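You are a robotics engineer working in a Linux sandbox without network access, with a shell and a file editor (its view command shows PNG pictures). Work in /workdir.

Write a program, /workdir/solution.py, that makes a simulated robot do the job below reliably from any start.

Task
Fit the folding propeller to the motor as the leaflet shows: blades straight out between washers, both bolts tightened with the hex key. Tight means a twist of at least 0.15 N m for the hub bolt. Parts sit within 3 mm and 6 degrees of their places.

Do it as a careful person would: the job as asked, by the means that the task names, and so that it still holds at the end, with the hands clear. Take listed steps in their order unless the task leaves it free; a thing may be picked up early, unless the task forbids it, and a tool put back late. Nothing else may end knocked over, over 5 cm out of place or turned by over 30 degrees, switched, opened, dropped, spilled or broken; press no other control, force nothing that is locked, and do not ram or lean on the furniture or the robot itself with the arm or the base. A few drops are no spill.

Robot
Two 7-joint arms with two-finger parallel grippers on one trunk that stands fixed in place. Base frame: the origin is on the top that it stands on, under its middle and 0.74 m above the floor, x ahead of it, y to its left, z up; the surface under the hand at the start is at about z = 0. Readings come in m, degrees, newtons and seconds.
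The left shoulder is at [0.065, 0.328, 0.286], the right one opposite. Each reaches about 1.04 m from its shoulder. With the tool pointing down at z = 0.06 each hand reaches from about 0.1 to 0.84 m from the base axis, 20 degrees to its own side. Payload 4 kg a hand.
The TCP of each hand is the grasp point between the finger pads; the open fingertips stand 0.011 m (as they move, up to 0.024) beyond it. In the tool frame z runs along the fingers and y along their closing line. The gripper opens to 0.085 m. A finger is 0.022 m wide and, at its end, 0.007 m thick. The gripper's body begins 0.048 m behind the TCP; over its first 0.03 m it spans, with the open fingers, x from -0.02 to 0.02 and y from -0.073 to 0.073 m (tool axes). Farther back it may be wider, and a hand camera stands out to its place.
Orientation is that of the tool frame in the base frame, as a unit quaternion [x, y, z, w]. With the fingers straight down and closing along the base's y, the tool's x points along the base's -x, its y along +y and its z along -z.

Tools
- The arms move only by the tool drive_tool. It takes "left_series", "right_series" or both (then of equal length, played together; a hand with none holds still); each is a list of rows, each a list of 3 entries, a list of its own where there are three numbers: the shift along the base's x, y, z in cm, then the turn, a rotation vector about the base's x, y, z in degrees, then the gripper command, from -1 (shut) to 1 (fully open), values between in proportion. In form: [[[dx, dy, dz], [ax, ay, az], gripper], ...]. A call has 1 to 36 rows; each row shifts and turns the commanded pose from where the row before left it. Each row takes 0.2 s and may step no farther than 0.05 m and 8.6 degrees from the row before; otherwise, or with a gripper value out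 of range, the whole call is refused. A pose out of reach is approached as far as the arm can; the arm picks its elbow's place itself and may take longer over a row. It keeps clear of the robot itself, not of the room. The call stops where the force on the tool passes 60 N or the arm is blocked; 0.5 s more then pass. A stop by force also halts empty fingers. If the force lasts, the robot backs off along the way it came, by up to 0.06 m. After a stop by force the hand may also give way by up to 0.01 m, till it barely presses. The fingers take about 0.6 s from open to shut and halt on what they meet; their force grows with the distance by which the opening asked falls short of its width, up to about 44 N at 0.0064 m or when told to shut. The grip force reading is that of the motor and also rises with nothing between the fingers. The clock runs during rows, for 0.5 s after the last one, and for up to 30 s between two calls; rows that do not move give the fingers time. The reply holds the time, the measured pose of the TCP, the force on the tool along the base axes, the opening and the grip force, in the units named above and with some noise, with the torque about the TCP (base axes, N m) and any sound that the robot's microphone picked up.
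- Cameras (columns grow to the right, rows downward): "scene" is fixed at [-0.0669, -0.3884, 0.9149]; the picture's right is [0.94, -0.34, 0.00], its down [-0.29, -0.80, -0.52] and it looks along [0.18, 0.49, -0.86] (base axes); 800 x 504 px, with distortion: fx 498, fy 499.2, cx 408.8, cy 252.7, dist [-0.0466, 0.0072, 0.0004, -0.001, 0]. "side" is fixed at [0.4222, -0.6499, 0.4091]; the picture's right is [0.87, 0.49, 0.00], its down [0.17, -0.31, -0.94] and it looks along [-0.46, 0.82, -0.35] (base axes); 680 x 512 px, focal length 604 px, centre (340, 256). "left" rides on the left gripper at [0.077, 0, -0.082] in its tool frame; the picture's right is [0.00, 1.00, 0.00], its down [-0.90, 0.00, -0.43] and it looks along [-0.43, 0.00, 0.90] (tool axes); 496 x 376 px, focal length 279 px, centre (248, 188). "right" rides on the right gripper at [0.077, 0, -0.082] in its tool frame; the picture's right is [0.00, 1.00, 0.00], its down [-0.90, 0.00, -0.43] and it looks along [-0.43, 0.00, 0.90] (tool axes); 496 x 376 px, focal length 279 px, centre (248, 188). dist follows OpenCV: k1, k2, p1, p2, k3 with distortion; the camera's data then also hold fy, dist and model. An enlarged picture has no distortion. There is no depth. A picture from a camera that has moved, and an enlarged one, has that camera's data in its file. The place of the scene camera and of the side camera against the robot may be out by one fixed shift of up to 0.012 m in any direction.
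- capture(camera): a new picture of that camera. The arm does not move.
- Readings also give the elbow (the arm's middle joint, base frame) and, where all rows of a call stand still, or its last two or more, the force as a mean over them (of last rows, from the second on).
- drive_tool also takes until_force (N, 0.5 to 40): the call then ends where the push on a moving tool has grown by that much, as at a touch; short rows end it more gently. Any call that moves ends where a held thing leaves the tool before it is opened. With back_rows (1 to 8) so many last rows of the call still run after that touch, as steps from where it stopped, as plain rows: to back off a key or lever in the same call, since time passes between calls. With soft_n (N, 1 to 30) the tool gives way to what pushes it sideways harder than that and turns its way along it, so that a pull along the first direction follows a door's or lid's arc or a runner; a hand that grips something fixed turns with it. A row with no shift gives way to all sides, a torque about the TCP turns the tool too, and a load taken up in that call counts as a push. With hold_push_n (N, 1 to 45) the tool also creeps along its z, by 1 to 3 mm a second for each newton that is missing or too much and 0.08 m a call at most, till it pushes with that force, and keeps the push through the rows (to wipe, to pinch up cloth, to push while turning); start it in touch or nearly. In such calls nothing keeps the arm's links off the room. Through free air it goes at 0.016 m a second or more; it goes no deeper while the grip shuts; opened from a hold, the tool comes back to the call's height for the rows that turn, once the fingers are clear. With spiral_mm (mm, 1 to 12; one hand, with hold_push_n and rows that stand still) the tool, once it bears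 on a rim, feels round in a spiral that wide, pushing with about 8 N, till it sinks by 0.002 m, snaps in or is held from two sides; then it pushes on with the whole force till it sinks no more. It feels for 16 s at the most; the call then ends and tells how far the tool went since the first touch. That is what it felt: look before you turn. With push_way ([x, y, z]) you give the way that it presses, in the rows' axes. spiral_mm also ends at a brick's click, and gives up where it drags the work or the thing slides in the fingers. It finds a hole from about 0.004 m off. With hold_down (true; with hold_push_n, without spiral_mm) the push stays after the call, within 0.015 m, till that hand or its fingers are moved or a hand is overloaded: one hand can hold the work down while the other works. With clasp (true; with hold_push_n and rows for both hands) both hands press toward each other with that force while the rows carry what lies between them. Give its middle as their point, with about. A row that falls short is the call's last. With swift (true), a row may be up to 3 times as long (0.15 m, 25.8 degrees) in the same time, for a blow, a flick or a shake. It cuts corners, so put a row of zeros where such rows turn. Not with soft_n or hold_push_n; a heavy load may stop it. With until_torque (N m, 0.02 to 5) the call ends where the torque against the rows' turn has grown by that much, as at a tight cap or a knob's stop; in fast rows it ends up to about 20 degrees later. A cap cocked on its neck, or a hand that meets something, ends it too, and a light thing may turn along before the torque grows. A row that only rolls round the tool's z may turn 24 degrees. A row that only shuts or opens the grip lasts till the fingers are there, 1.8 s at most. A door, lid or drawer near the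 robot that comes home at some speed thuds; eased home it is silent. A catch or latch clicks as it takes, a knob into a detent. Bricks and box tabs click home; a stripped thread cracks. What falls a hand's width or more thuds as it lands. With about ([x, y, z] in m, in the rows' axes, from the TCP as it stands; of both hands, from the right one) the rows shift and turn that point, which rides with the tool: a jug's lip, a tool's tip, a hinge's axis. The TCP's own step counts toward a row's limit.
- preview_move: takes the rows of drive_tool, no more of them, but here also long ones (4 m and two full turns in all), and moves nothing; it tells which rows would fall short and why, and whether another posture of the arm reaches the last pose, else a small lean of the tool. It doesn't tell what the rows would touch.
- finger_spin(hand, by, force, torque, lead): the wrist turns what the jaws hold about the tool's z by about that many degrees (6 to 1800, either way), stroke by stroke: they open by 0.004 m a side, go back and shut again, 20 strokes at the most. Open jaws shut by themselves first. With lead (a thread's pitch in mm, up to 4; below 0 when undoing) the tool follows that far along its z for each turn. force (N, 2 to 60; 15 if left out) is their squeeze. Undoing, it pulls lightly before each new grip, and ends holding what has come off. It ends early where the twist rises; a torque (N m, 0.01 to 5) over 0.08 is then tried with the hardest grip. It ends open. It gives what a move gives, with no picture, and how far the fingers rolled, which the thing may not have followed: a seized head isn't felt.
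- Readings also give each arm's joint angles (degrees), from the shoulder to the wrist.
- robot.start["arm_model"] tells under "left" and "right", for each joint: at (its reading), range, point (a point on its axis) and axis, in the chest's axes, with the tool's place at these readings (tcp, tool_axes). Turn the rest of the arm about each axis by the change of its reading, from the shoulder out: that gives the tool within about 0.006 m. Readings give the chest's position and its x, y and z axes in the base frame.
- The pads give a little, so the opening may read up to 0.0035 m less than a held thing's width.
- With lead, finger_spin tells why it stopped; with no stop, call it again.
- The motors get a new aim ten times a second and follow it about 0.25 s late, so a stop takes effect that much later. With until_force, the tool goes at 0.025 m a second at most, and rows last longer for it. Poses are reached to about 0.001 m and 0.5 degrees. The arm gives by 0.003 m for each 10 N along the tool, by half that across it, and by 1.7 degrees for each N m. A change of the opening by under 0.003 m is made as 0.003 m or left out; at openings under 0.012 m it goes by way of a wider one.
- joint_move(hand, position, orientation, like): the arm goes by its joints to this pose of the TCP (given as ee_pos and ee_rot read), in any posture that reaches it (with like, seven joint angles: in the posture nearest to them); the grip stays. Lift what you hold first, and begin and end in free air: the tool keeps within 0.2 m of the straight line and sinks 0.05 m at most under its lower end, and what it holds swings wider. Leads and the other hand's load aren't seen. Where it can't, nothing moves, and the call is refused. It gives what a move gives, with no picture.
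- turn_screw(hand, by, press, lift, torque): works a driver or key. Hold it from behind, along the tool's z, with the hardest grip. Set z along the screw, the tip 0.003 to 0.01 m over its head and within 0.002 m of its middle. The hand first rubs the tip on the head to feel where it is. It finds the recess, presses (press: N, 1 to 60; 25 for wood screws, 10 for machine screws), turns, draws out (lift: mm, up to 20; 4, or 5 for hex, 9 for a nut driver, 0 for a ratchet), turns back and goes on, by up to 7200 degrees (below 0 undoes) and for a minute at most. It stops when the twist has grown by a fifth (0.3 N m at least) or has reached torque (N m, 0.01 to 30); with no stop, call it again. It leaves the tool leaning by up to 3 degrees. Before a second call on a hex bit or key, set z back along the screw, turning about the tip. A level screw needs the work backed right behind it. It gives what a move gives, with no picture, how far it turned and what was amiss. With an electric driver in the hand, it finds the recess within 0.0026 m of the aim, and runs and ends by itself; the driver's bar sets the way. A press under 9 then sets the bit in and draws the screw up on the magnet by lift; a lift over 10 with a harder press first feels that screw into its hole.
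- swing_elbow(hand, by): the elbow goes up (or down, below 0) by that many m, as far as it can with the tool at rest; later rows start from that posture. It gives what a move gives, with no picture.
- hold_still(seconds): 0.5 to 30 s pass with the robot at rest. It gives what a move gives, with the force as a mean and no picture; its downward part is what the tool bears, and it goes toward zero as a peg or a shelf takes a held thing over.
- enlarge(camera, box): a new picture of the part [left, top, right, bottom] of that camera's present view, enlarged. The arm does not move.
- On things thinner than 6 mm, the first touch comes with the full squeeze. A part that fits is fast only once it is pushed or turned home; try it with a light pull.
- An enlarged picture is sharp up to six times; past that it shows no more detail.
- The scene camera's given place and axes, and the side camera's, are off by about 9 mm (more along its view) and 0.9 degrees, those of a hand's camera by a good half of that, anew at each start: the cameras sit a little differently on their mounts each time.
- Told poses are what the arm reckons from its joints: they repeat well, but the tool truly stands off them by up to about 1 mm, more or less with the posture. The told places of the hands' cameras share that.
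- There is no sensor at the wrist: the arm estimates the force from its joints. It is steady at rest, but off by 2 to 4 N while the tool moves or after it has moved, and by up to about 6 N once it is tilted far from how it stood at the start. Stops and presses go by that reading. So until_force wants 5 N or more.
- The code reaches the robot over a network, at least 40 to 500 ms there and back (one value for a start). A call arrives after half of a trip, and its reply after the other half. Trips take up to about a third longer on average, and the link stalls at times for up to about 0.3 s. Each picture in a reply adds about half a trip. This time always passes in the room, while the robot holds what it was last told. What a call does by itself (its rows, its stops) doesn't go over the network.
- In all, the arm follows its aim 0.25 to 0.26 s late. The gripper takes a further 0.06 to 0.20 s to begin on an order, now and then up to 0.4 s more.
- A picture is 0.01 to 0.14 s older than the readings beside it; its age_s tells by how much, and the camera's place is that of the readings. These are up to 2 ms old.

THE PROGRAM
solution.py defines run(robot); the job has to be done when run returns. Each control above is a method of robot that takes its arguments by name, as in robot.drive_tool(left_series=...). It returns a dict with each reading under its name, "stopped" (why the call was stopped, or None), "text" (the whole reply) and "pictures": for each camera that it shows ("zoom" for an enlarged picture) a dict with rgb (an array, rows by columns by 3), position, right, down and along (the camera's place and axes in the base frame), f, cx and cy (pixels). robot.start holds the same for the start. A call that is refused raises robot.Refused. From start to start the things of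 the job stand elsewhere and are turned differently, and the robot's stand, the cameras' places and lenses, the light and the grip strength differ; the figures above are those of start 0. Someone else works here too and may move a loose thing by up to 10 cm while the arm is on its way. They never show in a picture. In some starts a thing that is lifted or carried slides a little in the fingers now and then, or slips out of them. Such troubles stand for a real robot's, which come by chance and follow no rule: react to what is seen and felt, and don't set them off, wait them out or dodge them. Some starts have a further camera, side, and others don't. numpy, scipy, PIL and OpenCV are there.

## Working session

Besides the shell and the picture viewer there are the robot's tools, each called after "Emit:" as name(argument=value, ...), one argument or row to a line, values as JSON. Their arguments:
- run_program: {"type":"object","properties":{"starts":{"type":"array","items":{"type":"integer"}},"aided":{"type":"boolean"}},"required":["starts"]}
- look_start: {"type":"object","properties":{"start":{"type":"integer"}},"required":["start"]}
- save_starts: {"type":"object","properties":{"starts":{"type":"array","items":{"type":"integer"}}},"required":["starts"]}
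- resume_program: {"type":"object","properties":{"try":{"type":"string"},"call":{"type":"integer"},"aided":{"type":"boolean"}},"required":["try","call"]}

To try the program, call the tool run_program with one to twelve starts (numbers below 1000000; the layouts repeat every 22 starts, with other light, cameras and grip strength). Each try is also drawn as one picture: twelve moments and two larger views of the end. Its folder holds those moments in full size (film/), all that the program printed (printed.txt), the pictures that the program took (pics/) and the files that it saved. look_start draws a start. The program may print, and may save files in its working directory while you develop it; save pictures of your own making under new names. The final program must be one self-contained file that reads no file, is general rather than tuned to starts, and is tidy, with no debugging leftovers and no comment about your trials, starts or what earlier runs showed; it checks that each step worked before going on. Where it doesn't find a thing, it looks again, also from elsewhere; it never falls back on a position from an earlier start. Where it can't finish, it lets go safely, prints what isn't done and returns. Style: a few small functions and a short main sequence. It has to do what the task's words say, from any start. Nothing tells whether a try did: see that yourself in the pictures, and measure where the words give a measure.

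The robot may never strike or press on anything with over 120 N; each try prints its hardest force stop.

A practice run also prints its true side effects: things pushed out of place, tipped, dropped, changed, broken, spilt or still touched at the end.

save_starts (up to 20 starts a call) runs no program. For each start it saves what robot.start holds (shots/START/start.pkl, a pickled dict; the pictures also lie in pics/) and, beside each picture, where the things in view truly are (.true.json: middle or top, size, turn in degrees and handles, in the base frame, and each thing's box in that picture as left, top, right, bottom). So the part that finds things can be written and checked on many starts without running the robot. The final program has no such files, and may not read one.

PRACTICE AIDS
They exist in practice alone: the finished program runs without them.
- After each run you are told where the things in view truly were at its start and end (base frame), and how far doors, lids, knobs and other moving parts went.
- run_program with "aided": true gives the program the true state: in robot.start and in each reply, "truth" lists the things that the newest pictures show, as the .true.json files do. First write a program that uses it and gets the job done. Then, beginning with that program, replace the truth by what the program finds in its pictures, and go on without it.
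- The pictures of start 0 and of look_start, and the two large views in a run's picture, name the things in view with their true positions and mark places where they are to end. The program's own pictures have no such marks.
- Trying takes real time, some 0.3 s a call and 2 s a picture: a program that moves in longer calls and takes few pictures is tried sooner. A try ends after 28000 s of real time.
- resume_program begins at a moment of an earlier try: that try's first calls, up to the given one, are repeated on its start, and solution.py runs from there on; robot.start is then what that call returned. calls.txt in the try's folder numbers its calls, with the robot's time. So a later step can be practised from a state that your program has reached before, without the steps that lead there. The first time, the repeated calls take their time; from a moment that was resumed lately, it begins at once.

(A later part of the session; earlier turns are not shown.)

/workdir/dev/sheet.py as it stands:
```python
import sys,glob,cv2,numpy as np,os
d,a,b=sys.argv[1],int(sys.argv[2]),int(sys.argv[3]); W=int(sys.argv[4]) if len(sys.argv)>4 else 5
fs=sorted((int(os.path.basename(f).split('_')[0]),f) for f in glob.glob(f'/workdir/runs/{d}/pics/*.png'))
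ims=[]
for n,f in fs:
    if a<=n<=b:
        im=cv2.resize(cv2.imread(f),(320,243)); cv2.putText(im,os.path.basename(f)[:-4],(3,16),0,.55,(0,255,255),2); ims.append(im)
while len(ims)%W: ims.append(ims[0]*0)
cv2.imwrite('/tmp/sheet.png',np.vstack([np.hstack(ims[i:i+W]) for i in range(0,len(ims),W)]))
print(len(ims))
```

```bash
cd /workdir; cat dev/src/f_planning.py
```

```text
# ---------------------------------------------------------------- planning

RISE = 60.0         # each pick and each placing begins this far above its pose
LOOKING = 46.0      # there the fingers open this wide, for the camera to see between them
TILTS = (0, 15, 25, 35, 45, -15, -30)
STEEP = (45, 50, 55)        # the tilts for a part that is to be turned over
TIP_IN_SIGHT = ((0, -15), (-10, -15), (-8, -8), (0, -25))       # place along the key's handle, and tilt

# in_hand: the part's pose in the tool's frame; drop: how far above its seat the part is let go;
# delve: how much further the fingertips feel for the ground, where the part is too thin to be caught above it
Grasp = namedtuple("Grasp", "in_hand width opening drop merit delve", defaults=[0])
Stop = namedtuple("Stop", "merit arm grasp pose posture")       # pose: the part's, turned as the hand meets it
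Move = namedtuple("Move", "merit first second")                 # the stops at which a part is picked and set down


def finest(options):
    """The option of the highest merit, or None."""
    return max(filter(None, options), key=lambda option: option[0], default=None)


def grasp(point, yaw, tilt, sink, width, merit=0.0, spare=12.0, drop=0.0, inward=None, part=at()):
    """Fingers either side of a point. Their lowest corner is sink below it, and inward from it along their tips."""
    sine, cosine = abs(np.sin(np.radians(tilt))), np.cos(np.radians(tilt))
    inward = inward or min(11.0, 0.5 * sink / max(sine, 1e-6))
    contact = (np.sign(tilt) * (inward - 11), 0, finger_reach(width) - (sink - inward * sine) / cosine)
    tool = at(*point, yaw) @ pointing_down(tilt) @ at(*np.negative(contact))
    merit -= abs(tilt - 25) / 8 + 4 * (tilt < 0) + max(10 - spare, 0) / 2
    return Grasp(inv(tool) @ part, width, width + spare, drop, merit)


def raising_grasps(height, yaw, width):
    """Slanted grasps of a bolt or the key, at a height on it, that clear the ground both while it lies and when it stands."""
    for tilt, spare in product((45, 50, 55, 60, -30, -35, -40, -45), (10, 6)):
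        inward, merit = 22 - 5 / np.cos(np.radians(tilt)), -abs(abs(tilt - 10) - 45) / 3
        yield grasp((0, 0, height), yaw, tilt, inward * abs(np.sin(np.radians(tilt))), width, merit, spare, 1.5, inward)


def shifting_grasps():
    """Grasps of a lying bolt: across its head, end to end, and across its shank."""
    for way, tilt, spare in product((0, 180), (*TILTS, 55), (10, 6)):
        inward = np.clip(90 / (abs(tilt) + 1), 3, 11)
        for skew in (0, -25, 25):
            yield grasp((6, 0, 13), way + skew, tilt, 11, 13, -abs(skew) / 4, spare + abs(skew) / 12, 0, inward, BOLT_LYING)
        yield grasp((0, 0, 13), way + 90, tilt, 11.5, BOLT_LONG, -2, spare, 0, inward, BOLT_LYING)
        if tilt == 0:
            yield grasp((-10.5, 0, 10.5), way, tilt, 8.5, 8, -2, spare, part=BOLT_LYING)


def grasps(shape, start, goal):
    """The ways to hold a part that is to go from one pose to another."""
    if shape is WASHER:
        on_peg = abs(start[2, 3] - PEGS[0][2, 3]) < 1 or slant(start) > 10
        return ([grasp((0, 0, WASHER_THICK), 0, tilt, 4.5, 30, drop=3) for tilt in TILTS if on_peg] +
                [grasp((0, 0, WASHER_THICK), 0, tilt, 1.9, 30, 2 * (tilt == 0) - 2, 7, 3, 0.5)._replace(delve=6)
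                 for tilt in (0, 25, 35, 45, -30)])
    if shape is BLADE:
        if slant(goal) > 90:
            return [grasp((0, 0, ROOT_THICK), 180, tilt, 7, 32) for tilt in STEEP]
        by_root = [grasp((0, 0, ROOT_THICK), way + skew, tilt, 6, 32, -abs(skew) / 10, spare)
                   for way, skew, tilt, spare in product((0, 180), (0, -20, 20), TILTS, (12, 6))]
        return by_root + [grasp((x, 0, 6), way, tilt, 12, 41, -2, drop=8)
                          for way, tilt, x in product((0, 180), TILTS, (75, 110)) if goal[2, 3] == 0]
    if shape is PLATE and slant(goal) > 90:
        return [grasp((-22, 0, PLATE_THICK), 180, tilt, 6.5, 34) for tilt in STEEP]
    if shape is PLATE:
        return [grasp((x, 0, PLATE_THICK), 0, tilt, 5, 34, -abs(x) / 8, spare)
                for x, tilt, spare in product((0, -18, 18), TILTS, (12, 6))]
    if slant(start) < 30 and shape is BOLT:
        return [grasp((0, 0, BOLT_LONG), 0, tilt, 7, 13) for tilt in TILTS]
    if slant(start) < 30:
        blind = [grasp((0, 0, KEY_LONG), 0, tilt, 20, 18, -12) for tilt in (0, 15, 30) if start[2, 3] > TUBE_TOP]
        return [grasp((x, 0, KEY_LONG), 0, tilt, 20, 18, x / 5) for x, tilt in TIP_IN_SIGHT] + blind
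    if slant(goal) < 30:
        return list(raising_grasps(SHANK + 1.5, 0, 13) if shape is BOLT else raising_grasps(66, 90, 6.5))
    if shape is BOLT:
        return list(shifting_grasps())
    by_shaft = [grasp((x, 0, 10), way, tilt, 8, 6.5, x / 10, part=KEY_LYING) for x, way, tilt in product((-5, -35), (0, 180), TILTS)]
    return by_shaft + [grasp((28, y, 18), way, tilt, 12, 18, -3, part=KEY_LYING)
                       for y, way, tilt in product((-22, 22), (90, 270), (*TILTS, -45))]


def effort(a, b):
    """What it takes from a merit to go from one posture to another."""
    return np.abs(a - b) @ (1, 1, 1, 1, 1, 1, 0.3) / 60


def postures_for(space, poses, gap):
    """The postures at poses[0] from which the hand can pass through all the poses, each after its merit.

    A merit is 0 at best. After setbacks, chance has a say in it, so that the next plan is another one.
    """
    chain, boxes = space.arm.chain, hand_boxes(gap)
    clearance = 9.0
    for T in poses[::-1]:
        clearance = min(clearance, space.for_hand(T, boxes) if T[2, 2] < 0 else 0)
        if clearance < 0.5:
            return []
    sequence = [chain.postures(T) for T in poses]
    if any(postures is None for postures in sequence):
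        return []
    slack = np.min([chain.slack(postures) for postures in sequence], 0)
    jump = np.abs(np.diff(sequence, axis=0)).max((0, 2), initial=0)
    rows = np.flatnonzero((slack > 4) & (jump < 45))
    if len(rows) == 0:
        return []
    links = np.min([space.for_links(postures[rows], boxes) for postures in (sequence[0], sequence[-1])], 0)
    elbow = chain.forward(sequence[0])[1][:, 3, 2]
    merits = np.minimum(slack[rows] - 20, 0) / 4 + np.minimum(links - FAR, 0) / 5 + (elbow[rows] - elbow.max()) / 40
    merits += np.sqrt(clearance) - 3 - 3 * (sequence[0][rows, 5] < 0) - 3 * (sequence[0][rows, 1] < 0)
    return list(zip(merits[links >= 2] - space.room.setbacks * DICE.random(), sequence[0][rows[links >= 2]]))


def way_on(shape, T, grip):
    """Where the hand can't just let go of a part at the pose T and rise: its poses before it opens, and after."""
    tool = T @ inv(grip.in_hand)
    if shape is BLADE and slant(T) > 90:        # the blade swings down about its tip, turning between the fingers
        swung = [T @ at(BLADE_LONG) @ pose(turn=(0, angle, 0)) @ at(-BLADE_LONG) for angle in (11, 22, 33, 44)]
        return [at(*(S - T)[:3, 3]) @ tool for S in swung], []
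    if shape is KEY and slant(T) < 30 and grip.width < 10:      # the fingers are under its handle
        return [], [tool @ at(z=-back) for back in (35, 70)]
    return [], []


def stops_at(space, shape, T, grip):
    """Ways for a hand to meet a part at the pose T with this grasp. Those near one that has failed rank low."""
    def strain(turned):
        wrist = put(turned @ inv(grip.in_hand), (0, 0, -space.arm.chain.lengths[2]))
        return abs(norm(wrist - space.arm.chain.shoulder) - 420) + DICE.normal(0, 20 * space.room.setbacks)

    def by_turn():
        turns, askew = [T @ at(yaw=spin) for spin in shape.spins], 0.13 if shape.spins is ROUND else 0.7
        failed = [miss.pose @ inv(miss.grasp.in_hand) for miss in space.room.misses]
        for turned in sorted((S for S in turns if abs(S[2, :3] @ grip.in_hand[1, :3]) < askew), key=strain):
            tools = [at(z=z) @ turned @ inv(grip.in_hand) for z in (RISE, RISE / 2, 0)]
            found = postures_for(space, sum(way_on(shape, turned, grip), tools), grip.opening)
            if found and space.for_hand(tools[0], hand_boxes(LOOKING)) > 0:
                doubt = 4 * sum(norm(step_between(tools[-1], S)) < 20 for S in failed)
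                yield [Stop(merit + grip.merit - doubt, space.arm, grip, turned, posture) for merit, posture in found]
                if max(merit for merit, _ in found) - doubt > -1.5:
                    return

    case = (T.tobytes(), grip.in_hand.tobytes(), grip.opening)
    if case not in space.known:
        space.known[case] = sum(islice(by_turn(), 6), [])
    return space.known[case]


def best_move(spaces, shape, start, goal):
    """The best move of a part from one pose to another, by either arm, or None."""
    best, choices = None, product(spaces, grasps(shape, start, goal))
    for space, grip in sorted(choices, key=lambda choice: (-choice[1].merit, -choice[0].arm.busy)):
        if best and 2 * grip.merit < best.merit + 6:
            break
        firsts = stops_at(space, shape, start, grip)
        for second in firsts and stops_at(space, shape, at(z=grip.drop) @ goal, grip):
            merits = [first.merit for first in firsts] - effort(np.array([first.posture for first in firsts]), second.posture)
            best = finest([best, Move(merits.max() + second.merit, firsts[merits.argmax()], second)])
    return best


def resting_places(room, thing):
    """Free places on the table where a part can be put down to be taken anew, the near and roomy ones first."""
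    places = [at(*DICE.uniform((40, -850, 0, 0), (400, 850, 0, 360))) @ LYING.get(thing.shape, at()) for _ in range(6000)]
    places = [T for T in places if 40 < put(T, thing.shape.points[-1])[0] < 400]
    rooms, corners = room.room_round(thing, places), thing.shape.points[::40]
    merits = [min(free, 60) - distance(T, thing.pose) / 15 + DICE.normal(0, 15) for T, free in zip(places, rooms)]
    return [places[i] for i in np.argsort(merits)[::-1] if rooms[i] > 20 and min(map(room.from_edge, put(places[i], corners))) > 45][:60]


def on_end(shape, place):
    """The pose in which a blade or the plate stands on its end, past the upright, and will fall on a place turned over."""
    T = place @ at(shape.points[:, 0].max()) @ pose(turn=(0, 68, 0)) @ at(-shape.points[:, 0].max()) @ pose(turn=(180, 0, 0))
    return at(z=-put(T, shape.points)[:, 2].min()) @ T


def plan_move(room, thing, goals):
    """A move that takes a part to the first of the goals that it can, or else to a place on the way. Or None."""
    def to_goal(start):
        return next(filter(None, (best_move(spaces, thing.shape, start, goal) for goal in goals)), None)

    spaces, relays = [Space(room, arm, without=thing) for arm in room.arms], []
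    direct, upright = to_goal(thing.pose), thing.shape in LYING and not thing.is_fallen()
    if upright or direct and (room.misses_at(thing) < 2 or DICE.random() < 0.3):
        return direct
    for place in resting_places(room, thing):
        there = best_move(spaces, thing.shape, thing.pose, place)
        if onward := there and to_goal(place):
            relays.append(there._replace(merit=there.merit + onward.merit))
        if len(relays) == 4:
            break
    return finest(relays) or direct


def open_shifts(room, thing):
    """The shifts by which a part can be dragged without meeting anything, those that end in the open first."""
    points = put(thing.pose, thing.shape.points)
    balls = np.vstack([MAST, *(arm.chain.column() for arm in room.arms), *(t.balls(0) for t in room.things if t is not thing)])
    heights_over = balls[:, 2] - points[:, 2].min()
    low, high = balls[(heights_over > 1) & (heights_over - balls[:, 3] < np.ptp(points[:, 2]) + 5)], balls[heights_over > 15]

    def gap(shift, some):
        return (cdist(points[::5, :2] + shift[:2], some[:, :2]) - some[:, 3]).min(initial=150)

    shifts = [shift for shift in np.vstack([circle(length, 0, corners=16) for length in (25, 60)])
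              if min(map(room.from_edge, points[::9] + shift)) > min(35, *map(room.from_edge, points[::9]))
              and min(gap(share * shift, low) for share in np.linspace(0.1, 1, 10)) > min(gap(0 * shift, low), 4) - 1]
    return sorted(shifts, key=lambda shift: DICE.normal(0, 3 * room.setbacks) - gap(shift, high))


def pressing_tools(thing, roll):
    """Tool poses, leaning sideways by the roll, in which the lowest part of the shut fingertips is on top of a part."""
    top = thing.middle() * (1, 1, 0) + (0, 0, put(thing.pose, thing.shape.points)[:, 2].max())
    for yaw, tilt in product(ROUND, (0, 10, 20, 35, 45, 55, -15, -30)):
        T = at(yaw=yaw) @ pose(turn=(roll, 0, 0)) @ pointing_down(tilt)
        tips = put(T, block((-11, 11), (-6.5, 6.5), (finger_reach(0),)))
        T[:3, 3] = top - tips[tips[:, 2] < tips[:, 2].min() + 0.1].mean(0)
        yield T
        if thing.shape is WASHER and (tilt or roll):
            yield at(*-13 * T[:2, 2]) @ T       # on its near edge


def plan_drag(room, thing):
    """An arm, its posture, the pose in which its shut fingertips press on a part, and the shift that frees the part.

    The hand goes in by the way on which it comes out, so that it can reach under a blade.
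    """
    spaces, shifts = [Space(room, arm, without=thing) for arm in room.arms], open_shifts(room, thing)
    for roll in sorted((0, -12, 12, -25, 25, -40, 40), key=lambda roll: abs(roll) + DICE.normal(0, room.setbacks)):
        ways = [(space, tool) for space, tool in product(spaces, pressing_tools(thing, roll)) if postures_for(space, [tool], 0)]
        for shift in shifts:
            path = np.array([at(*shift[:2] * share, z) for share, z in ((1, RISE), (1, 25), (1, 0), (0.5, 0), (0, 6), (0, 0))])
            if best := finest((merit, space.arm, posture, tool, shift)
                              for space, tool in ways for merit, posture in postures_for(space, path @ tool, 0)):
                return best[1:]
    raise Lost(thing)       # it may not be there at all


def plan_swing(room, blade, goal):
    """An arm, its posture, and the tool poses in which it lifts a blade over its rest's lip and turns it about its post."""
    askew = heading((inv(goal) @ blade.pose)[:, 0])
    start = at(*(goal - blade.pose)[:3, 3]) @ blade.pose
    lift = 0 if any(bolt.firm for bolt in room.every(BOLT)) else 3.5
    raised = [goal @ at(yaw=yaw) @ pose(turn=(0, -lift, 0)) for yaw in np.linspace(askew, 0, int(abs(askew) / 6) + 2)]
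    spaces, options = [Space(room, arm, without=blade) for arm in room.arms], []
    for space, (x, chord), way, tilt in product(spaces, ((75, 41), (115, 41), (180, 31)), (0, 180), TILTS):
        grip = grasp((x, 0, 6), way, tilt, 15, chord)
        tools = [T @ inv(grip.in_hand) for T in (at(z=RISE) @ start, start, *raised, goal, at(z=RISE) @ goal)]
        options += [(merit + grip.merit, space.arm, posture, tools) for merit, posture in postures_for(space, tools, 60)]
    if not options:
        raise Trouble("neither arm can get at a blade")
    return finest(options)[1:]


def steadied(arm, postures, rows):
    """Postures near the given ones in which the held part's pose has these third rows: its slant and its height."""
    held = arm.chain.forward(postures)[0] @ arm.in_hand
    up = (held[:, :3, :3] @ rows[:, :3, None])[..., 0]
    axes = np.cross(up, (0, 0, 1)) + 1e-9
    lean = np.arctan2(norm(axes, axis=1), up[:, 2]) / norm(axes, axis=1)
    held[:, :3, :3], held[:, 2, 3] = Rotation.from_rotvec(axes * lean[:, None]).as_matrix() @ held[:, :3, :3], rows[:, 3]
    return arm.chain.polished(postures, held @ inv(arm.in_hand), 4)


def leg(arm, a, b, steady):
    """Postures from a to b, straight in the joints or, if steady, evenly in the held part's slant and height."""
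    postures = np.linspace(a, b, int(np.abs(b - a) @ (9, 9, 7, 7, 5, 5, 3) / 15) + 2)
    if not steady:
        return postures
    first, last = arm.chain.forward(np.array([a, b]))[0] @ arm.in_hand
    return steadied(arm, postures, np.linspace(first[2], last[2], len(postures)))


def route(space, start, goal, steady, spare):
    """Legs that lead from one posture to another, or None. Only near an end may they have less clearance than is to spare."""
    def free(a, b):
        postures = leg(arm, a, b, steady)
        needs = (at_ends + 0.15 * cdist(postures, [start, goal]) - 0.5).min(1).clip(max=spare)
        return np.abs(np.diff(postures, axis=0)).max() < 12 and all(map(np.greater, space.clearances(postures), needs))

    def shortened(path):
        reach = next((i for i in range(len(path) - 1, 1, -1) if free(path[0], path[i])), 1)
        return [leg(arm, path[0], path[reach], steady)] + (shortened(path[reach:]) if reach + 1 < len(path) else [])

    arm, trees = space.arm, [[[start]], [[goal]]]       # each tree a list of paths from its root
    at_ends = list(space.clearances(np.array([start, goal])))
    for attempt in range(300 if steady else 600):
        grown, other = trees[attempt % 2], trees[1 - attempt % 2]
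        path = grown[0]
        if attempt:
            aim = start + DICE.random() * (goal - start) + DICE.normal(0, 15 + attempt / 12, 7)
            path = min(grown, key=lambda p: norm(p[-1] - aim))
            aim = path[-1] + (aim - path[-1]) * min(1, DICE.uniform(15, 60) / norm(aim - path[-1]))
            if steady:
                row = (arm.chain.forward(grown[0][0][None])[0] @ arm.in_hand)[:, 2]
                aim = steadied(arm, aim[None], row + (0, 0, 0, DICE.uniform(0, 30 + attempt)))[0]
            if not free(path[-1], aim):
                continue
            path = path + [aim]
            grown.append(path)
        back = min(other, key=lambda p: norm(p[-1] - path[-1]))
        if free(path[-1], back[-1]):
            whole = path + back[::-1]
            return shortened(whole[::-1] if attempt % 2 else whole)
    return None


def waypoints(chain, postures):
    """Those postures of a leg between which the joints can go straight, and the tool does nearly so."""
    tools, direct = (chain.forward(p)[0] for p in (postures, np.linspace(postures[0], postures[-1], len(postures))))
    half = len(postures) // 2
    stray = (norm(direct - tools, axis=1) @ (50, 50, 50, 1)).max()
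    bulge = norm(direct[half, :3, 3] - direct[[0, -1], :3, 3].mean(0))
    if half < 2 or stray < 18 and bulge < 35 and np.abs(postures[-1] - postures[0]).max() < 130:
        return [postures[-1]]
    return waypoints(chain, postures[:half + 1]) + waypoints(chain, postures[half:])


def travel(room, arm, goal):
    """Takes an arm to a posture, after parking the other one. What it holds is carried level where that can be."""
    other = room.other(arm)
    if goal is not PARKED and other.busy:
        travel(room, other, PARKED)
    for spare in (0, 5, 10, 15):        # a way that the robot refuses has passed too close to itself
        space = Space(room, arm, 15, other.joints, arm.part)
        legs = arm.part and route(space, arm.joints, goal, True, spare) or route(space, arm.joints, goal, False, spare)
        if not legs:
            break
        with suppress(Refusal):
            for posture in [posture for postures in legs for posture in waypoints(arm.chain, postures)]:
                if arm.swing(posture):
                    raise Bump(f"the {arm.side} arm was stopped on its way")
            return
    raise Trouble(f"the {arm.side} arm finds no free way")
```

```bash
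cd /workdir; python3 dev/sheet.py 083_start167 1011 1214 8; cp /tmp/sheet.png /tmp/s167.png; cat dev/src/e_room.py; ls -t dev/*.py | head -30
```

```text
88
# ---------------------------------------------------------------- room

FAR = 25.0                  # clearances beyond this are all alike
SELF_MARGIN = 13.0          # what the robot keeps between its own parts
ZONE = (-220.0, 560.0)      # the arms stay between these x
HEADROOM = 135.0            # upper arms and forearms stay above all that lies on the table


class Thing:
    """A shape at a pose."""

    def __init__(self, shape, T):
        self.shape, self.pose = shape, T
        self.step = None        # the step that has brought it to its seat
        self.face_up = True     # None while it is not known
        self.firm = False       # a bolt that has borne the whole twist
        self.tight = False      # one that is also down on the plate

    def solids(self):
        return self.shape.placed(self.pose)

    def middle(self):
        return put(self.pose, self.shape.points.mean(0))

    def is_fallen(self):
        return self.shape in LYING and slant(self.pose) > 30

    def balls(self, margin):
        points = put(self.pose, self.shape.points)
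        return np.c_[points, np.full(len(points), margin + 10 * (self.shape is LEAFLET))]


class Room:
    """The arms, and all that is known to stand round them."""

    def __init__(self, robot):
        self.arms = [Arm(robot, "left"), Arm(robot, "right")]
        self.things = []
        self.table = None           # the corners of the top
        self.unknown = 285.0        # things not yet found may stand this high
        self.key_seat = None        # how the key stood in the tray at first
        self.misses = []            # the stops at which a hand has failed to take a part or to set it down
        self.finds = []             # the places at which a search has ended
        self.setbacks = 0           # failures since the last step that worked

    def every(self, shape):
        return [thing for thing in self.things if thing.shape is shape]

    def the(self, shape):
        return self.every(shape)[0]

    def other(self, arm):
        return self.arms[arm is self.arms[0]]

    def lacks(self, shape):
        return len(self.every(shape)) < COUNT[shape]

    def add(self, shape, poses):
        """Takes in new things at these poses, till none of that shape is lacking."""
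        poses = iter(poses)
        while self.lacks(shape) and (T := next(poses, None)) is not None:
            thing = Thing(shape, T)
            if all(norm(thing.middle() - known.middle()) > 12 for known in self.every(shape)):
                self.things.append(thing)

    def lies_open(self, thing):
        """Whether no other part is over a thing's middle."""
        offsets = np.vstack([other.balls(0)[:, :3] for other in self.things if other not in (thing, self.the(RIG))]) - thing.middle()
        return not ((norm(offsets[:, :2], axis=1) < 10) & (offsets[:, 2] > 0)).any()

    def is_under_blade(self, thing):
        """Whether a thing would meet a blade if it were lifted."""
        points, blades = thing.balls(0), np.vstack([blade.balls(0) for blade in self.every(BLADE)])
        return cdist(points[:, :2], blades[blades[:, 2] > points[:, 2].max() + 5, :2]).min(initial=FAR) < 6

    def misses_at(self, thing):
        return len([miss for miss in self.misses if distance(miss.pose, thing.pose) < 15])

    def finds_at(self, T):
        return len([find for find in self.finds if distance(find, T) < 10])

    def solids(self, but=None):
        return [solid for thing in self.things if thing is not but for solid in thing.solids()]

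    def room_round(self, thing, poses):
        """For each pose of a thing, how far it is, seen from above, from all others and from the table's edge."""
        def cells(points):
            return (points[..., :2] / 2 + 600).clip(0, 1199).astype(int)

        table = heights([np.c_[self.table[:, 0], np.ones(len(self.table))]], cells, (1200, 1200))
        bare = table * (heights(self.solids(but=thing) + self.robot_solids(), cells, (1200, 1200)) == 0)
        spread = 2 * cv2.distanceTransform(bare.astype(np.uint8), cv2.DIST_L2, 3)
        return np.array([spread.T[tuple(cells(put(T, thing.shape.points[::9])).T)].min() for T in poses])

    def from_edge(self, point):
        """How far a point is inside the edge of the table."""
        return cv2.pointPolygonTest(self.table, (float(point[0]), float(point[1])), True)

    def on_table(self, point, margin=-10.0):
        return self.from_edge(point) > margin

    def robot_solids(self):
        """The parts of the robot that stand on the table."""
        columns = [rod(52, 0, 330, *arm.chain.shoulder[:2]) for arm in self.arms]
        return columns + [rod(52, 0, 45), block((-120, 67), (-32, 32), (85, 112)), rod(40, 0, 90)]


def box_clearance(T, boxes, balls, floor):
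    """How far boxes in the frame T are from the balls and from a level floor. A gap to the floor is sure, and counts more."""
    lowest = (put(T, boxes[:, :3])[:, 2] - boxes[:, 3:6] @ abs(T[2, :3]) - boxes[:, 6]).min()
    balls = balls[balls[:, 2] + balls[:, 3] > lowest - FAR]
    local, sizes = (balls[:, :3] - T[:3, 3]) @ T[:3, :3], boxes[:, 3:6] + boxes[:, 6:]
    room = balls[:, 3:] + FAR
    near = ((local > (boxes[:, :3] - sizes).min(0) - room) & (local < (boxes[:, :3] + sizes).max(0) + room)).all(1)
    return min(max(lowest - floor, 5 * (lowest - floor)), (box_distance(local[near], boxes) - balls[near, 3]).min(initial=FAR))


class Space:
    """The free space round one arm, with the other arm in a given posture."""

    def __init__(self, room, arm, margin=0.0, other=PARKED, without=None):
        self.room, self.arm, self.floor = room, arm, room.unknown if margin else 0.0
        self.known = {}     # stops that have been worked out
        robot = np.vstack([MAST, room.other(arm).chain.balls(other)]) + (0, 0, 0, SELF_MARGIN)
        things = [thing.balls(margin) for thing in room.things if thing is not without]
        self.column = arm.chain.column() + (0, 0, 0, SELF_MARGIN)
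        self.balls = np.vstack([robot, self.column, *things])
        self.tall = np.vstack([robot, *(thing.balls(12) for thing in room.every(LEAFLET))])

    def for_hand(self, T, boxes):
        x = put(T, boxes[:, :3])[:, 0]
        return min(box_clearance(T, boxes, self.balls, self.floor), x.min() - 40 - ZONE[0], ZONE[1] - 40 - x.max())

    def for_links(self, postures, boxes):
        """For each posture, the clearance of the upper arm and the forearm."""
        tools, pivots, _ = self.arm.chain.forward(postures)
        links = self.arm.chain.links(pivots)
        middles, radii = links[..., :3], links[..., 3]

        def to_balls(balls):
            return (cdist(middles.reshape(-1, 3), balls[:, :3]) - balls[:, 3]).min(1).reshape(radii.shape)

        upper = (middles[:, :8] - tools[:, None, :3, 3]) @ tools[:, :3, :3]
        to_hand = box_distance(upper.reshape(-1, 3), boxes).reshape(-1, 8) - SELF_MARGIN
        x, z = middles[..., 0], middles[..., 2]
        around = np.minimum.reduce([to_balls(self.tall), x - ZONE[0], ZONE[1] - x, z - HEADROOM])
        return np.hstack([around - radii, to_hand - radii[:, :8], (to_balls(self.column) - radii)[:, 8:]]).min(1)

    def clearances(self, postures):
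        """Yields, for each posture, the least clearance of the arm, its hand and what it holds."""
        arm, boxes = self.arm, hand_boxes(self.arm.gap)
        tools, pivots, _ = arm.chain.forward(postures)
        for T, links, *gaps in zip(tools, arm.chain.links(pivots), self.for_links(postures, boxes), arm.chain.slack(postures)):
            if arm.part:
                balls = np.vstack([self.balls, links + (0, 0, 0, SELF_MARGIN)])
                gaps += [box_clearance(T @ arm.in_hand, arm.part.shape.boxes, balls, self.floor),
                         (self.room.from_edge(T[:, 3]) - 90) / 3]
            yield min(self.for_hand(T, boxes), *gaps)


dev/fallback2.py
dev/sol.py
dev/o46.py
dev/o45.py
dev/e_tmp.py
dev/o44.py
dev/o43.py
dev/o42.py
dev/dbg.py
dev/keystress.py
dev/o41.py
dev/o40.py
dev/sheet.py
dev/e1.py
dev/o38.py
dev/o37.py
dev/o35.py
dev/o36.py
dev/o34.py
dev/o33.py
dev/drops.py
dev/o4.py
dev/o32.py
dev/o31.py
dev/o30.py
dev/o29.py
dev/o28.py
dev/stress.py
dev/o27.py
dev/fallback1.py
```

View /tmp/s167.png

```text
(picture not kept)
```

```bash
cd /workdir; cat dev/src/g_finding.py
```

```text
# ---------------------------------------------------------------- finding

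LOOKOUTS = [[(190, 620, 480), (190, 130, 480)],       # for the left arm
            [(290, 760, 450), (300, 330, 480), (60, 560, 500), (70, 110, 520)]]
SURE = 0.62                             # a sighting that is as sure as this is believed at once
FLAT = (6, 6, 0.2, 0.05, 0.05, 4)       # the doubt in the pose of a thing that lies on a known level


def lookout(room, arm, place):
    """The best posture that has the arm's camera look down from a place, between its merit and the arm. Or None."""
    space, options = Space(room, arm, 15), []
    for yaw, lean in product(range(0, 360, 45), (0, -12)):
        bonus = 3 * arm.busy + lean / 4 - 6 * np.sqrt(np.sin(np.radians(yaw / 2)))
        found = postures_for(space, [at(*place, yaw) @ pointing_down(25.6 + lean) @ at(*-arm.mount[:3, 3])], OPEN)
        options += [(merit + bonus - effort(posture, arm.joints) / 2, posture, arm) for merit, posture in found]
    return finest(options)


def outlooks(room, near=None):
    """Takes a camera to one lookout after another, first to those round a place, above what stands there. Yields its arm at each."""
    ring = () if near is None else ((0, 0, 300), *circle(120, 320, corners=4))
    close = [(room.arms, np.add(place, (*near[:2], np.clip(near[2] - 100, 0, 100)))) for place in ring]
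    far = [([arm], np.multiply(place, (1, side, 1)))
           for places in LOOKOUTS for arm, side in zip(room.arms, (1, -1)) for place in places]
    for arms, place in close + far:
        if found := finest(lookout(room, arm, place) for arm in arms):
            _, posture, arm = found
            with suppress(Trouble):
                arm.jaws(OPEN)
                travel(room, arm, posture)
                yield arm


def masked(room, view, solids=()):
    view.hand += [*room.robot_solids(), *solids]
    return view


def doubt_in(shape, T):
    """The doubt in the pose of a thing at rest. Its height and slant are known if it is level, or was seen from all sides."""
    level = any(abs(slant(T) - slant(S)) < 0.4 for S in (at(), BOLT_LYING, BOLT_TIPPED, KEY_LYING, KEY_UPENDED))
    turn = 4 if shape.spins is not ROUND else 10 if slant(T) > 30 and shape is BOLT else 0.01
    return (6, 6, *(FLAT[2:5] if level else (0.6, 0.4, 0.4) if shape in RESTS else (2, 4, 4)), turn)


def laid_out(view, shape, poses, pixel, solids):
    """The poses on the bare table, each shifted so that the pixel shows the thing's middle.

    They rest on the solids there, but not on those that stand higher over them than a step.
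    """
    level, middle, found = view.sample(view.cover(solids, 0), pixel[None, None].round()).item(), shape.points.mean(0), {}
    for T, step in product(poses, (2, 14)):
        S = at(z=level) @ T
        for _ in range(2):
            ceiling = put(S, shape.points)[:, 2].min() + step
            S = at(*(view.ground(pixel, put(S, middle)[2]) - put(T, middle))[:2]) @ T
            S = rested(put(S, shape.points), [solid for solid in solids if solid[:, 2].max() < ceiling]) @ S
        found[S.round(2).tobytes()] = S
    return list(found.values())


def blobs(room, view, shape):
    """The middles of the patches of a shape's first colour that are as large as a fingernail and not accounted for."""
    colour, marks = shape.paint[0]
    windings = [rig.solids()[1] for rig in room.every(RIG) if colour == "orange"]
    known = view.cover(windings + [solid for thing in room.every(shape) for solid in thing.solids()])
    _, _, stats, middles = cv2.connectedComponentsWithStats((view.colours[colour] * (known == 0)).astype(np.uint8))
    for pixel, area in zip(middles[1:], stats[1:, 4]):
        place = view.ground(pixel, marks[0, 2])
        if 150 < area / view.scale(place) ** 2 < 4000 and room.on_table(place):
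            yield pixel


def painted_things(room, views, shape):
    """The poses at which the views show a painted shape standing on the table, the clearest first."""
    turns, mark, fits = np.array([at(z=TRAY_TOP * (shape is KEY), yaw=yaw) for yaw in range(0, 360, 3)]), shape.paint[0][1].mean(0), []
    for view, pixel in [(view, pixel) for view in views for pixel in blobs(room, view, shape)]:
        poses = at(*view.ground(pixel, put(turns[0], mark)[2])[:2]) @ turns @ at(*-mark[:2])
        if agreement(views, shape, poses).max() > 0.65:
            score, T = best_painted(views, shape, poses, (3, 3, 0, 0, 0, 1))
            fit = max((match(view, shape, [T], 5, FLAT) for view in views), key=lambda fit: fit.quality * min(fit.seen, 100))
            if score > 0.75 and fit.quality > 0.6:
                fits.append((score + fit.quality, fit.pose))
    return [T for _, T in sorted(fits, key=lambda fit: -fit[0])]


def joint_fit(views, shape, T, doubt=(5, 5, 5, 10, 10, 4)):
    return refine([(view, view.cover(view.hand)) for view in views], shape, T, doubt)


def in_sockets(room, views):
    """Yields poses in which the key, standing or leaning in the head of a bolt on the motor, would look as in the views."""
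    turns = np.array([pose(turn=(*lean, 0)) @ at(yaw=yaw) for lean in product(range(-21, 22, 3), repeat=2) for yaw in range(0, 180, 6)])
    for bolt, sunk in product(room.every(BOLT), (SOCKET, SOCKET + 5)):
        if bolt.step:
            score, T = best_painted(views, KEY, at(*bolt.pose[:3, 3]) @ at(z=BOLT_LONG - sunk) @ turns, (0, 0, 0, 1, 1, 2))
            yield from (T @ pose(turn=(roll, 0, 0)) for roll in (0, -1.5, 1.5) if score > 0.8)


def best_lean(room, views, shape, T):
    """The best fit in several views, at any slant, that leaves a shape's first colour about where the pose T has it."""
    mark = at(*shape.paint[0][1].mean(0))
    leans = product(range(-48, 49, 8 if shape is KEY else 24), (0, -4, 4))
    guesses = [T @ mark @ pose(turn=(roll, pitch, 0)) @ inv(mark) for roll, pitch in leans]
    guesses += in_sockets(room, views) if shape is KEY else []
    for _ in range(3):
        fit = max((joint_fit(views, shape, S) for S in guesses), key=lambda fit: fit.quality)
        guesses = [fit.pose]
    upright = at(*(fit.pose @ mark)[:2, 3], TRAY_TOP * (shape is KEY), heading(fit.pose[:, 0])) @ at(*-mark[:2, 3])
    level = joint_fit(views, shape, upright, FLAT)
    return level if level.quality > fit.quality - 0.1 and fit.pose[2, 3] < 12 else fit


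def fallen_things(room, views, shape):
    """Yields the poses, at any height and slant, at which two or more views show a large thing, each after how surely."""
    turns = np.array([at(yaw=yaw) @ pose(turn=(0, pitch, 0)) for yaw in range(0, 360, 4) for pitch in range(-32, 33, 8)])
    for looks, turned in RESTS[shape]:
        mark = looks.paint[0][1].mean(0)
        for pixel in blobs(room, views[-1], looks):
            poses = np.vstack([at(*views[-1].ground(pixel, z)) @ turns @ at(*-mark) for z in range(4, 220, 5)])
            lowest = (poses[:, 2, :3] @ looks.points[::20].T).min(1) + poses[:, 2, 3]
            score, T = best_painted(views, looks, poses[(lowest > -8) & (lowest < 95)], (3, 3, 3, 1, 1, 1))
            if score > 0.7:
                fit = best_lean(room, views, looks, T)
                yield min(fit.quality, *agreement(views, looks, fit.pose[None])) - 0.1, fit.pose @ turned


def look_round(room, thing):
    """Measures a large thing from all sides, and tells a blade's or the plate's faces apart."""
    points = put(thing.pose, thing.shape.points)
    views = [masked(room, arm.zoom(points, 40)) for arm in islice(outlooks(room, thing.middle()), 5)]
    shape, turned = min(RESTS[thing.shape], key=lambda rest: abs(slant(rest[1]) - slant(thing.pose)))
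    T = best_lean(room, views, shape, thing.pose @ inv(turned)).pose @ turned
    thing.pose = at(z=max(0, -put(T, thing.shape.points)[:, 2].min())) @ T
    if on_bare_table := shape in (BLADE, PLATE) and room.room_round(thing, [T]) > 4:
        thing.pose = at(*T[:2, 3], 0, heading(T[:, 0]))
    if shape is PLATE:
        thing.face_up = all(agreement([view], BLANK_FACE, thing.pose[None]) < 0.85 for view in views)
    elif on_bare_table:
        fits = [joint_fit(views, BLADE, thing.pose @ S) for S in (at(), BLADE_ROLLED)]
        thing.face_up = bool(np.mean([fit.pose[2, 1] for fit in fits]) > BLADE_ROLLED[2, 1] / 3)
    elif shape is BLADE:
        thing.face_up = None        # only on the bare table does it show


def swung_fit(views, T):
    """The best fit of a blade that has swung about its post from the pose T."""
    poses = np.array([T @ at(yaw=yaw) @ pose(turn=(0, pitch, 0)) for yaw in np.arange(-120, 120, 0.5) for pitch in (-3, 0, 4)])
    return joint_fit(views, BLADE, poses[agreement(views, BLADE, poses).argmax()], (1, 1, 1, 3, 3, 3))


def look_down_on(room, thing):
    """Measures a part on the motor from above, as far as those on top of it let it show."""
    hidden = [solid for other in room.things if other.middle()[2] > thing.middle()[2] + 2 for solid in other.solids()]
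    views = []
    for arm in islice(outlooks(room, thing.middle()), 4):
        fit = match(arm.zoom(put(thing.pose, thing.shape.points), 15, thing.shape), thing.shape, [thing.pose], 5, FLAT, hidden)
        if fit.quality < 0.6 and thing.shape is BLADE:
            views.append(masked(room, arm.snap(), hidden))
            fit = swung_fit(views, thing.pose) if len(views) > 2 else fit
        if fit.quality > 0.6:
            thing.pose = fit.pose
            return
    raise Lost(thing)


def find_leaflet(room, views):
    """The leaflet stands behind the motor, on the side to which the tray has the key."""
    behind = at(*room.the(RIG).pose[:3, 3], heading(room.the(TRAY).pose[:, 0]))
    poses = [behind @ at(*DICE.uniform((40, -220, 0, -35), (320, 220, 0, 35))) for _ in range(20000)]
    score, T = best_painted(views, LEAFLET, poses, (14, 14, 0, 0, 0, 4))
    fit = joint_fit(views, LEAFLET, T, FLAT)
    return [fit.pose] if score + fit.quality > 1.25 - 0.02 * len(views) else []


def table_outline(views):
    """The corners of the green top, as far as the views show it."""
    pixels = [np.argwhere(cv2.erode(view.colours["green"], np.ones((7, 7))))[::7, ::-1] for view in views]
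    return cv2.convexHull(np.float32([view.ground(p, 0)[:2] for view, some in zip(views, pixels) for p in some]))


def survey(room):
    """Looks the table over from above, till all the large things are found."""
    large, views = (RIG, TRAY, KEY, BLADE, PLATE), []
    for arm in outlooks(room):
        views.append(masked(room, arm.snap()))
        if len(views) < 4:
            continue
        room.table = table_outline(views)
        for shape in filter(room.lacks, large):
            room.add(shape, painted_things(room, views, shape))
        if room.every(RIG) and room.every(TRAY) and room.lacks(LEAFLET):
            room.add(LEAFLET, find_leaflet(room, views))
        if not any(map(room.lacks, (*large, LEAFLET))):
            break
    if any(map(room.lacks, (RIG, TRAY, LEAFLET))):
        raise Trouble("the motor, the tray and the leaflet are not all to be seen")
    room.unknown = 45.0


def spots(view, mask, size):
    """The pixels where something of about this size is whiter than its ground, the plainest first."""
    span, white = size * view.scale(view.ground(view.centre, 0)), view.rgb.min(2)
    odd = cv2.subtract(white, cv2.medianBlur(white, min(2 * int(1.2 * span) + 1, 255))).astype(np.float32)
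    odd = cv2.GaussianBlur(odd * (mask == 0), (0, 0), span / 3)
    peaks = np.argwhere((odd == cv2.dilate(odd, np.ones((int(span / 1.5),) * 2))) & (odd > 2))
    return sorted(peaks[:, ::-1].astype(float), key=lambda p: -odd[int(p[1]), int(p[0])])[:8]


def is_empty(view, sleeve):
    """An empty sleeve shows its black bore."""
    top = sleeve @ at(z=SLEEVE_TOP - TRAY_TOP)
    inside = view.brightness(put(top, np.vstack([circle(radius, 0) for radius in (1, 2, 3, 4)])))
    return np.percentile(inside, 20) < 0.65 * np.median(view.brightness(put(top, circle(12, 0))))


def likeness(view, shape, fit, mask):
    """How surely a fit shows a washer or a bolt: both are lighter than the ground round them, and have no strong colour."""
    on_end = shape is BOLT and slant(fit.pose) > 150 and fit.pose[2, 3] < BOLT_LONG + 1
    on, beside = (put(fit.pose, marks) for _, marks in (BOLT_ON_END if on_end else shape).paint)
    lighter = min(np.median(view.brightness(on)) / np.median(view.brightness(beside)) - 1, 0.5)
    coloured = view.sample(sum(view.colours[hue] for hue in ("red", "orange", "yellow")), view.project(on)[None]).mean()
    in_sight = view.shows(put(fit.pose, shape.points), mask).mean()
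    return (min(fit.quality, 0.35 + 1.5 * lighter) + lighter / 4) * min(1, in_sight / 0.8) - max(0, coloured - 0.3)


def stray_fit(view, shape, pixel, solids):
    """The likeliest pose in which a washer or a bolt has come to rest about a pixel, after its likeness."""
    if shape is BOLT:
        poses = [at(yaw=yaw) @ T for yaw in ROUND for T in (BOLT_LYING, BOLT_TIPPED)] + [pose((0, 0, BOLT_LONG), (180, 0, 0))]
    else:
        poses = [at()] + [at(yaw=yaw) @ pose((0, 0, z), (0, lean, 0)) for yaw in ROUND[::2] for z, lean in ((5.6, 22), (13, 60))]
        poses += [at(yaw=yaw) @ pose((0, 0, 14.2), (0, 88, 0)) for yaw in ROUND]
    poses = laid_out(view, shape, poses, pixel, solids)
    mask = view.cover(view.hand + [solid for solid in solids if solid[:, 2].max() > poses[0][2, 3] + 7])
    trials = sorted((slide(view, shape, T, mask, 7) for T in poses), key=lambda trial: -trial[0])
    fits = [refine([(view, mask)], shape, T, doubt_in(shape, T)) for _, T in trials[:10]]
    fits = [(likeness(view, shape, fit, mask) + 0.06 * (slant(fit.pose) < 1), fit) for fit in fits]
    sure, fit = max(fits, key=lambda f: f[0] + f[1].quality - 0.5 * (slant(f[1].pose) > 150))     # a bolt's head alone fits any way up
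    return sure, fit.pose


def small_things(room, arm, view, shape):
    """Yields the poses of the washers or bolts that an enlarged view shows, each after how surely. The seated ones come first."""
    seats = [room.the(TRAY).pose @ T for T in (PEGS if shape is WASHER else SLEEVES)]
    seats += [plate.pose @ T for plate in room.every(PLATE) for T in HOLES if plate.step and shape is BOLT]
    for seat in seats:
        fit = match(view, shape, [seat], 3, FLAT)
        if fit.quality > 0.75 and fit.seen > 20 and (shape is WASHER or not is_empty(view, seat)):
            yield fit.quality, fit.pose
    known = [thing for other in (WASHER, BOLT, LEAFLET) for thing in room.every(other) if room.lies_open(thing)]
    mask = view.cover(view.hand + [solid for thing in known for solid in thing.solids()])
    pixels = [pixel for pixel in spots(view, mask, 30 if shape is WASHER else 18) if room.on_table(view.ground(pixel, 5))]
    for sure, T in sorted((stray_fit(view, shape, pixel, room.solids()) for pixel in pixels), key=lambda stray: -stray[0]):
        if sure > 0.5:
            place = Thing(shape, T).middle()
            close = arm.zoom(place, 40, shape)
            yield stray_fit(close, shape, close.project(place), room.solids())


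def sightings(room, arm, views, shape, near):
    """Yields the poses at which an arm's camera may see a shape from its lookout, each after how surely."""
    if shape in RESTS:
        yield from sorted(fallen_things(room, views, shape) if len(views) > 1 else (), key=lambda seen: -seen[0])
        return
    for tile in sorted(product((-1, 0, 1), repeat=2), key=norm):
        place = views[-1].ground(views[-1].centre + tile * views[-1].size / 3, 0) if any(tile) else near
        if room.on_table(place, -60):
            yield from small_things(room, arm, masked(room, arm.zoom(place, 115, shape)), shape)


def believed(room, shape, near):
    """Yields the poses at which a shape is seen, first about a place, then all over the table.

    The longer it looks the less it asks, and it asks more at a place where it has been sure before.
    """
    views, hunches = [], []
    for count, arm in enumerate(outlooks(room, near)):
        least, views = max(SURE - 0.015 * count, 0.48), [*views[-2:], masked(room, arm.snap())]
        for sure, T in sightings(room, arm, views, shape, near):
            hunches.append((sure - min(0.1, 0.04 * room.finds_at(T)), T))
            if hunches[-1][0] > SURE:
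                yield T
        yield from (T for sure, T in sorted(hunches, key=lambda hunch: -hunch[0]) if sure > least)


def search(room, shape, near):
    """Looks for the lacking things of a shape."""
    known = len(room.things)
    room.add(shape, believed(room, shape, near))
    if room.lacks(shape):
        raise Trouble(f"a {shape.name} is nowhere to be seen")
    for thing in room.things[known:]:
        if shape in RESTS:
            look_round(room, thing)
        room.finds.append(thing.pose)


def survey_tray(room):
    """Measures the tray from close by, and finds the washers and bolts."""
    tray = room.the(TRAY)
    for arm in islice(outlooks(room, put(tray.pose, (-85, 0, 0))), 1):
        views = {shape: masked(room, arm.zoom(put(tray.pose, (-85, 0, TRAY_TOP)), 115, shape)) for shape in (WASHER, BOLT)}
        fit = match(views[BOLT], TRAY, [tray.pose], 12, FLAT)
        if fit.quality > 0.6:
            tray.pose = fit.pose
        for shape, view in views.items():
            room.add(shape, (T for sure, T in small_things(room, arm, view, shape) if sure > SURE))
    for shape in filter(room.lacks, COUNT):
        search(room, shape, tray.middle())
```

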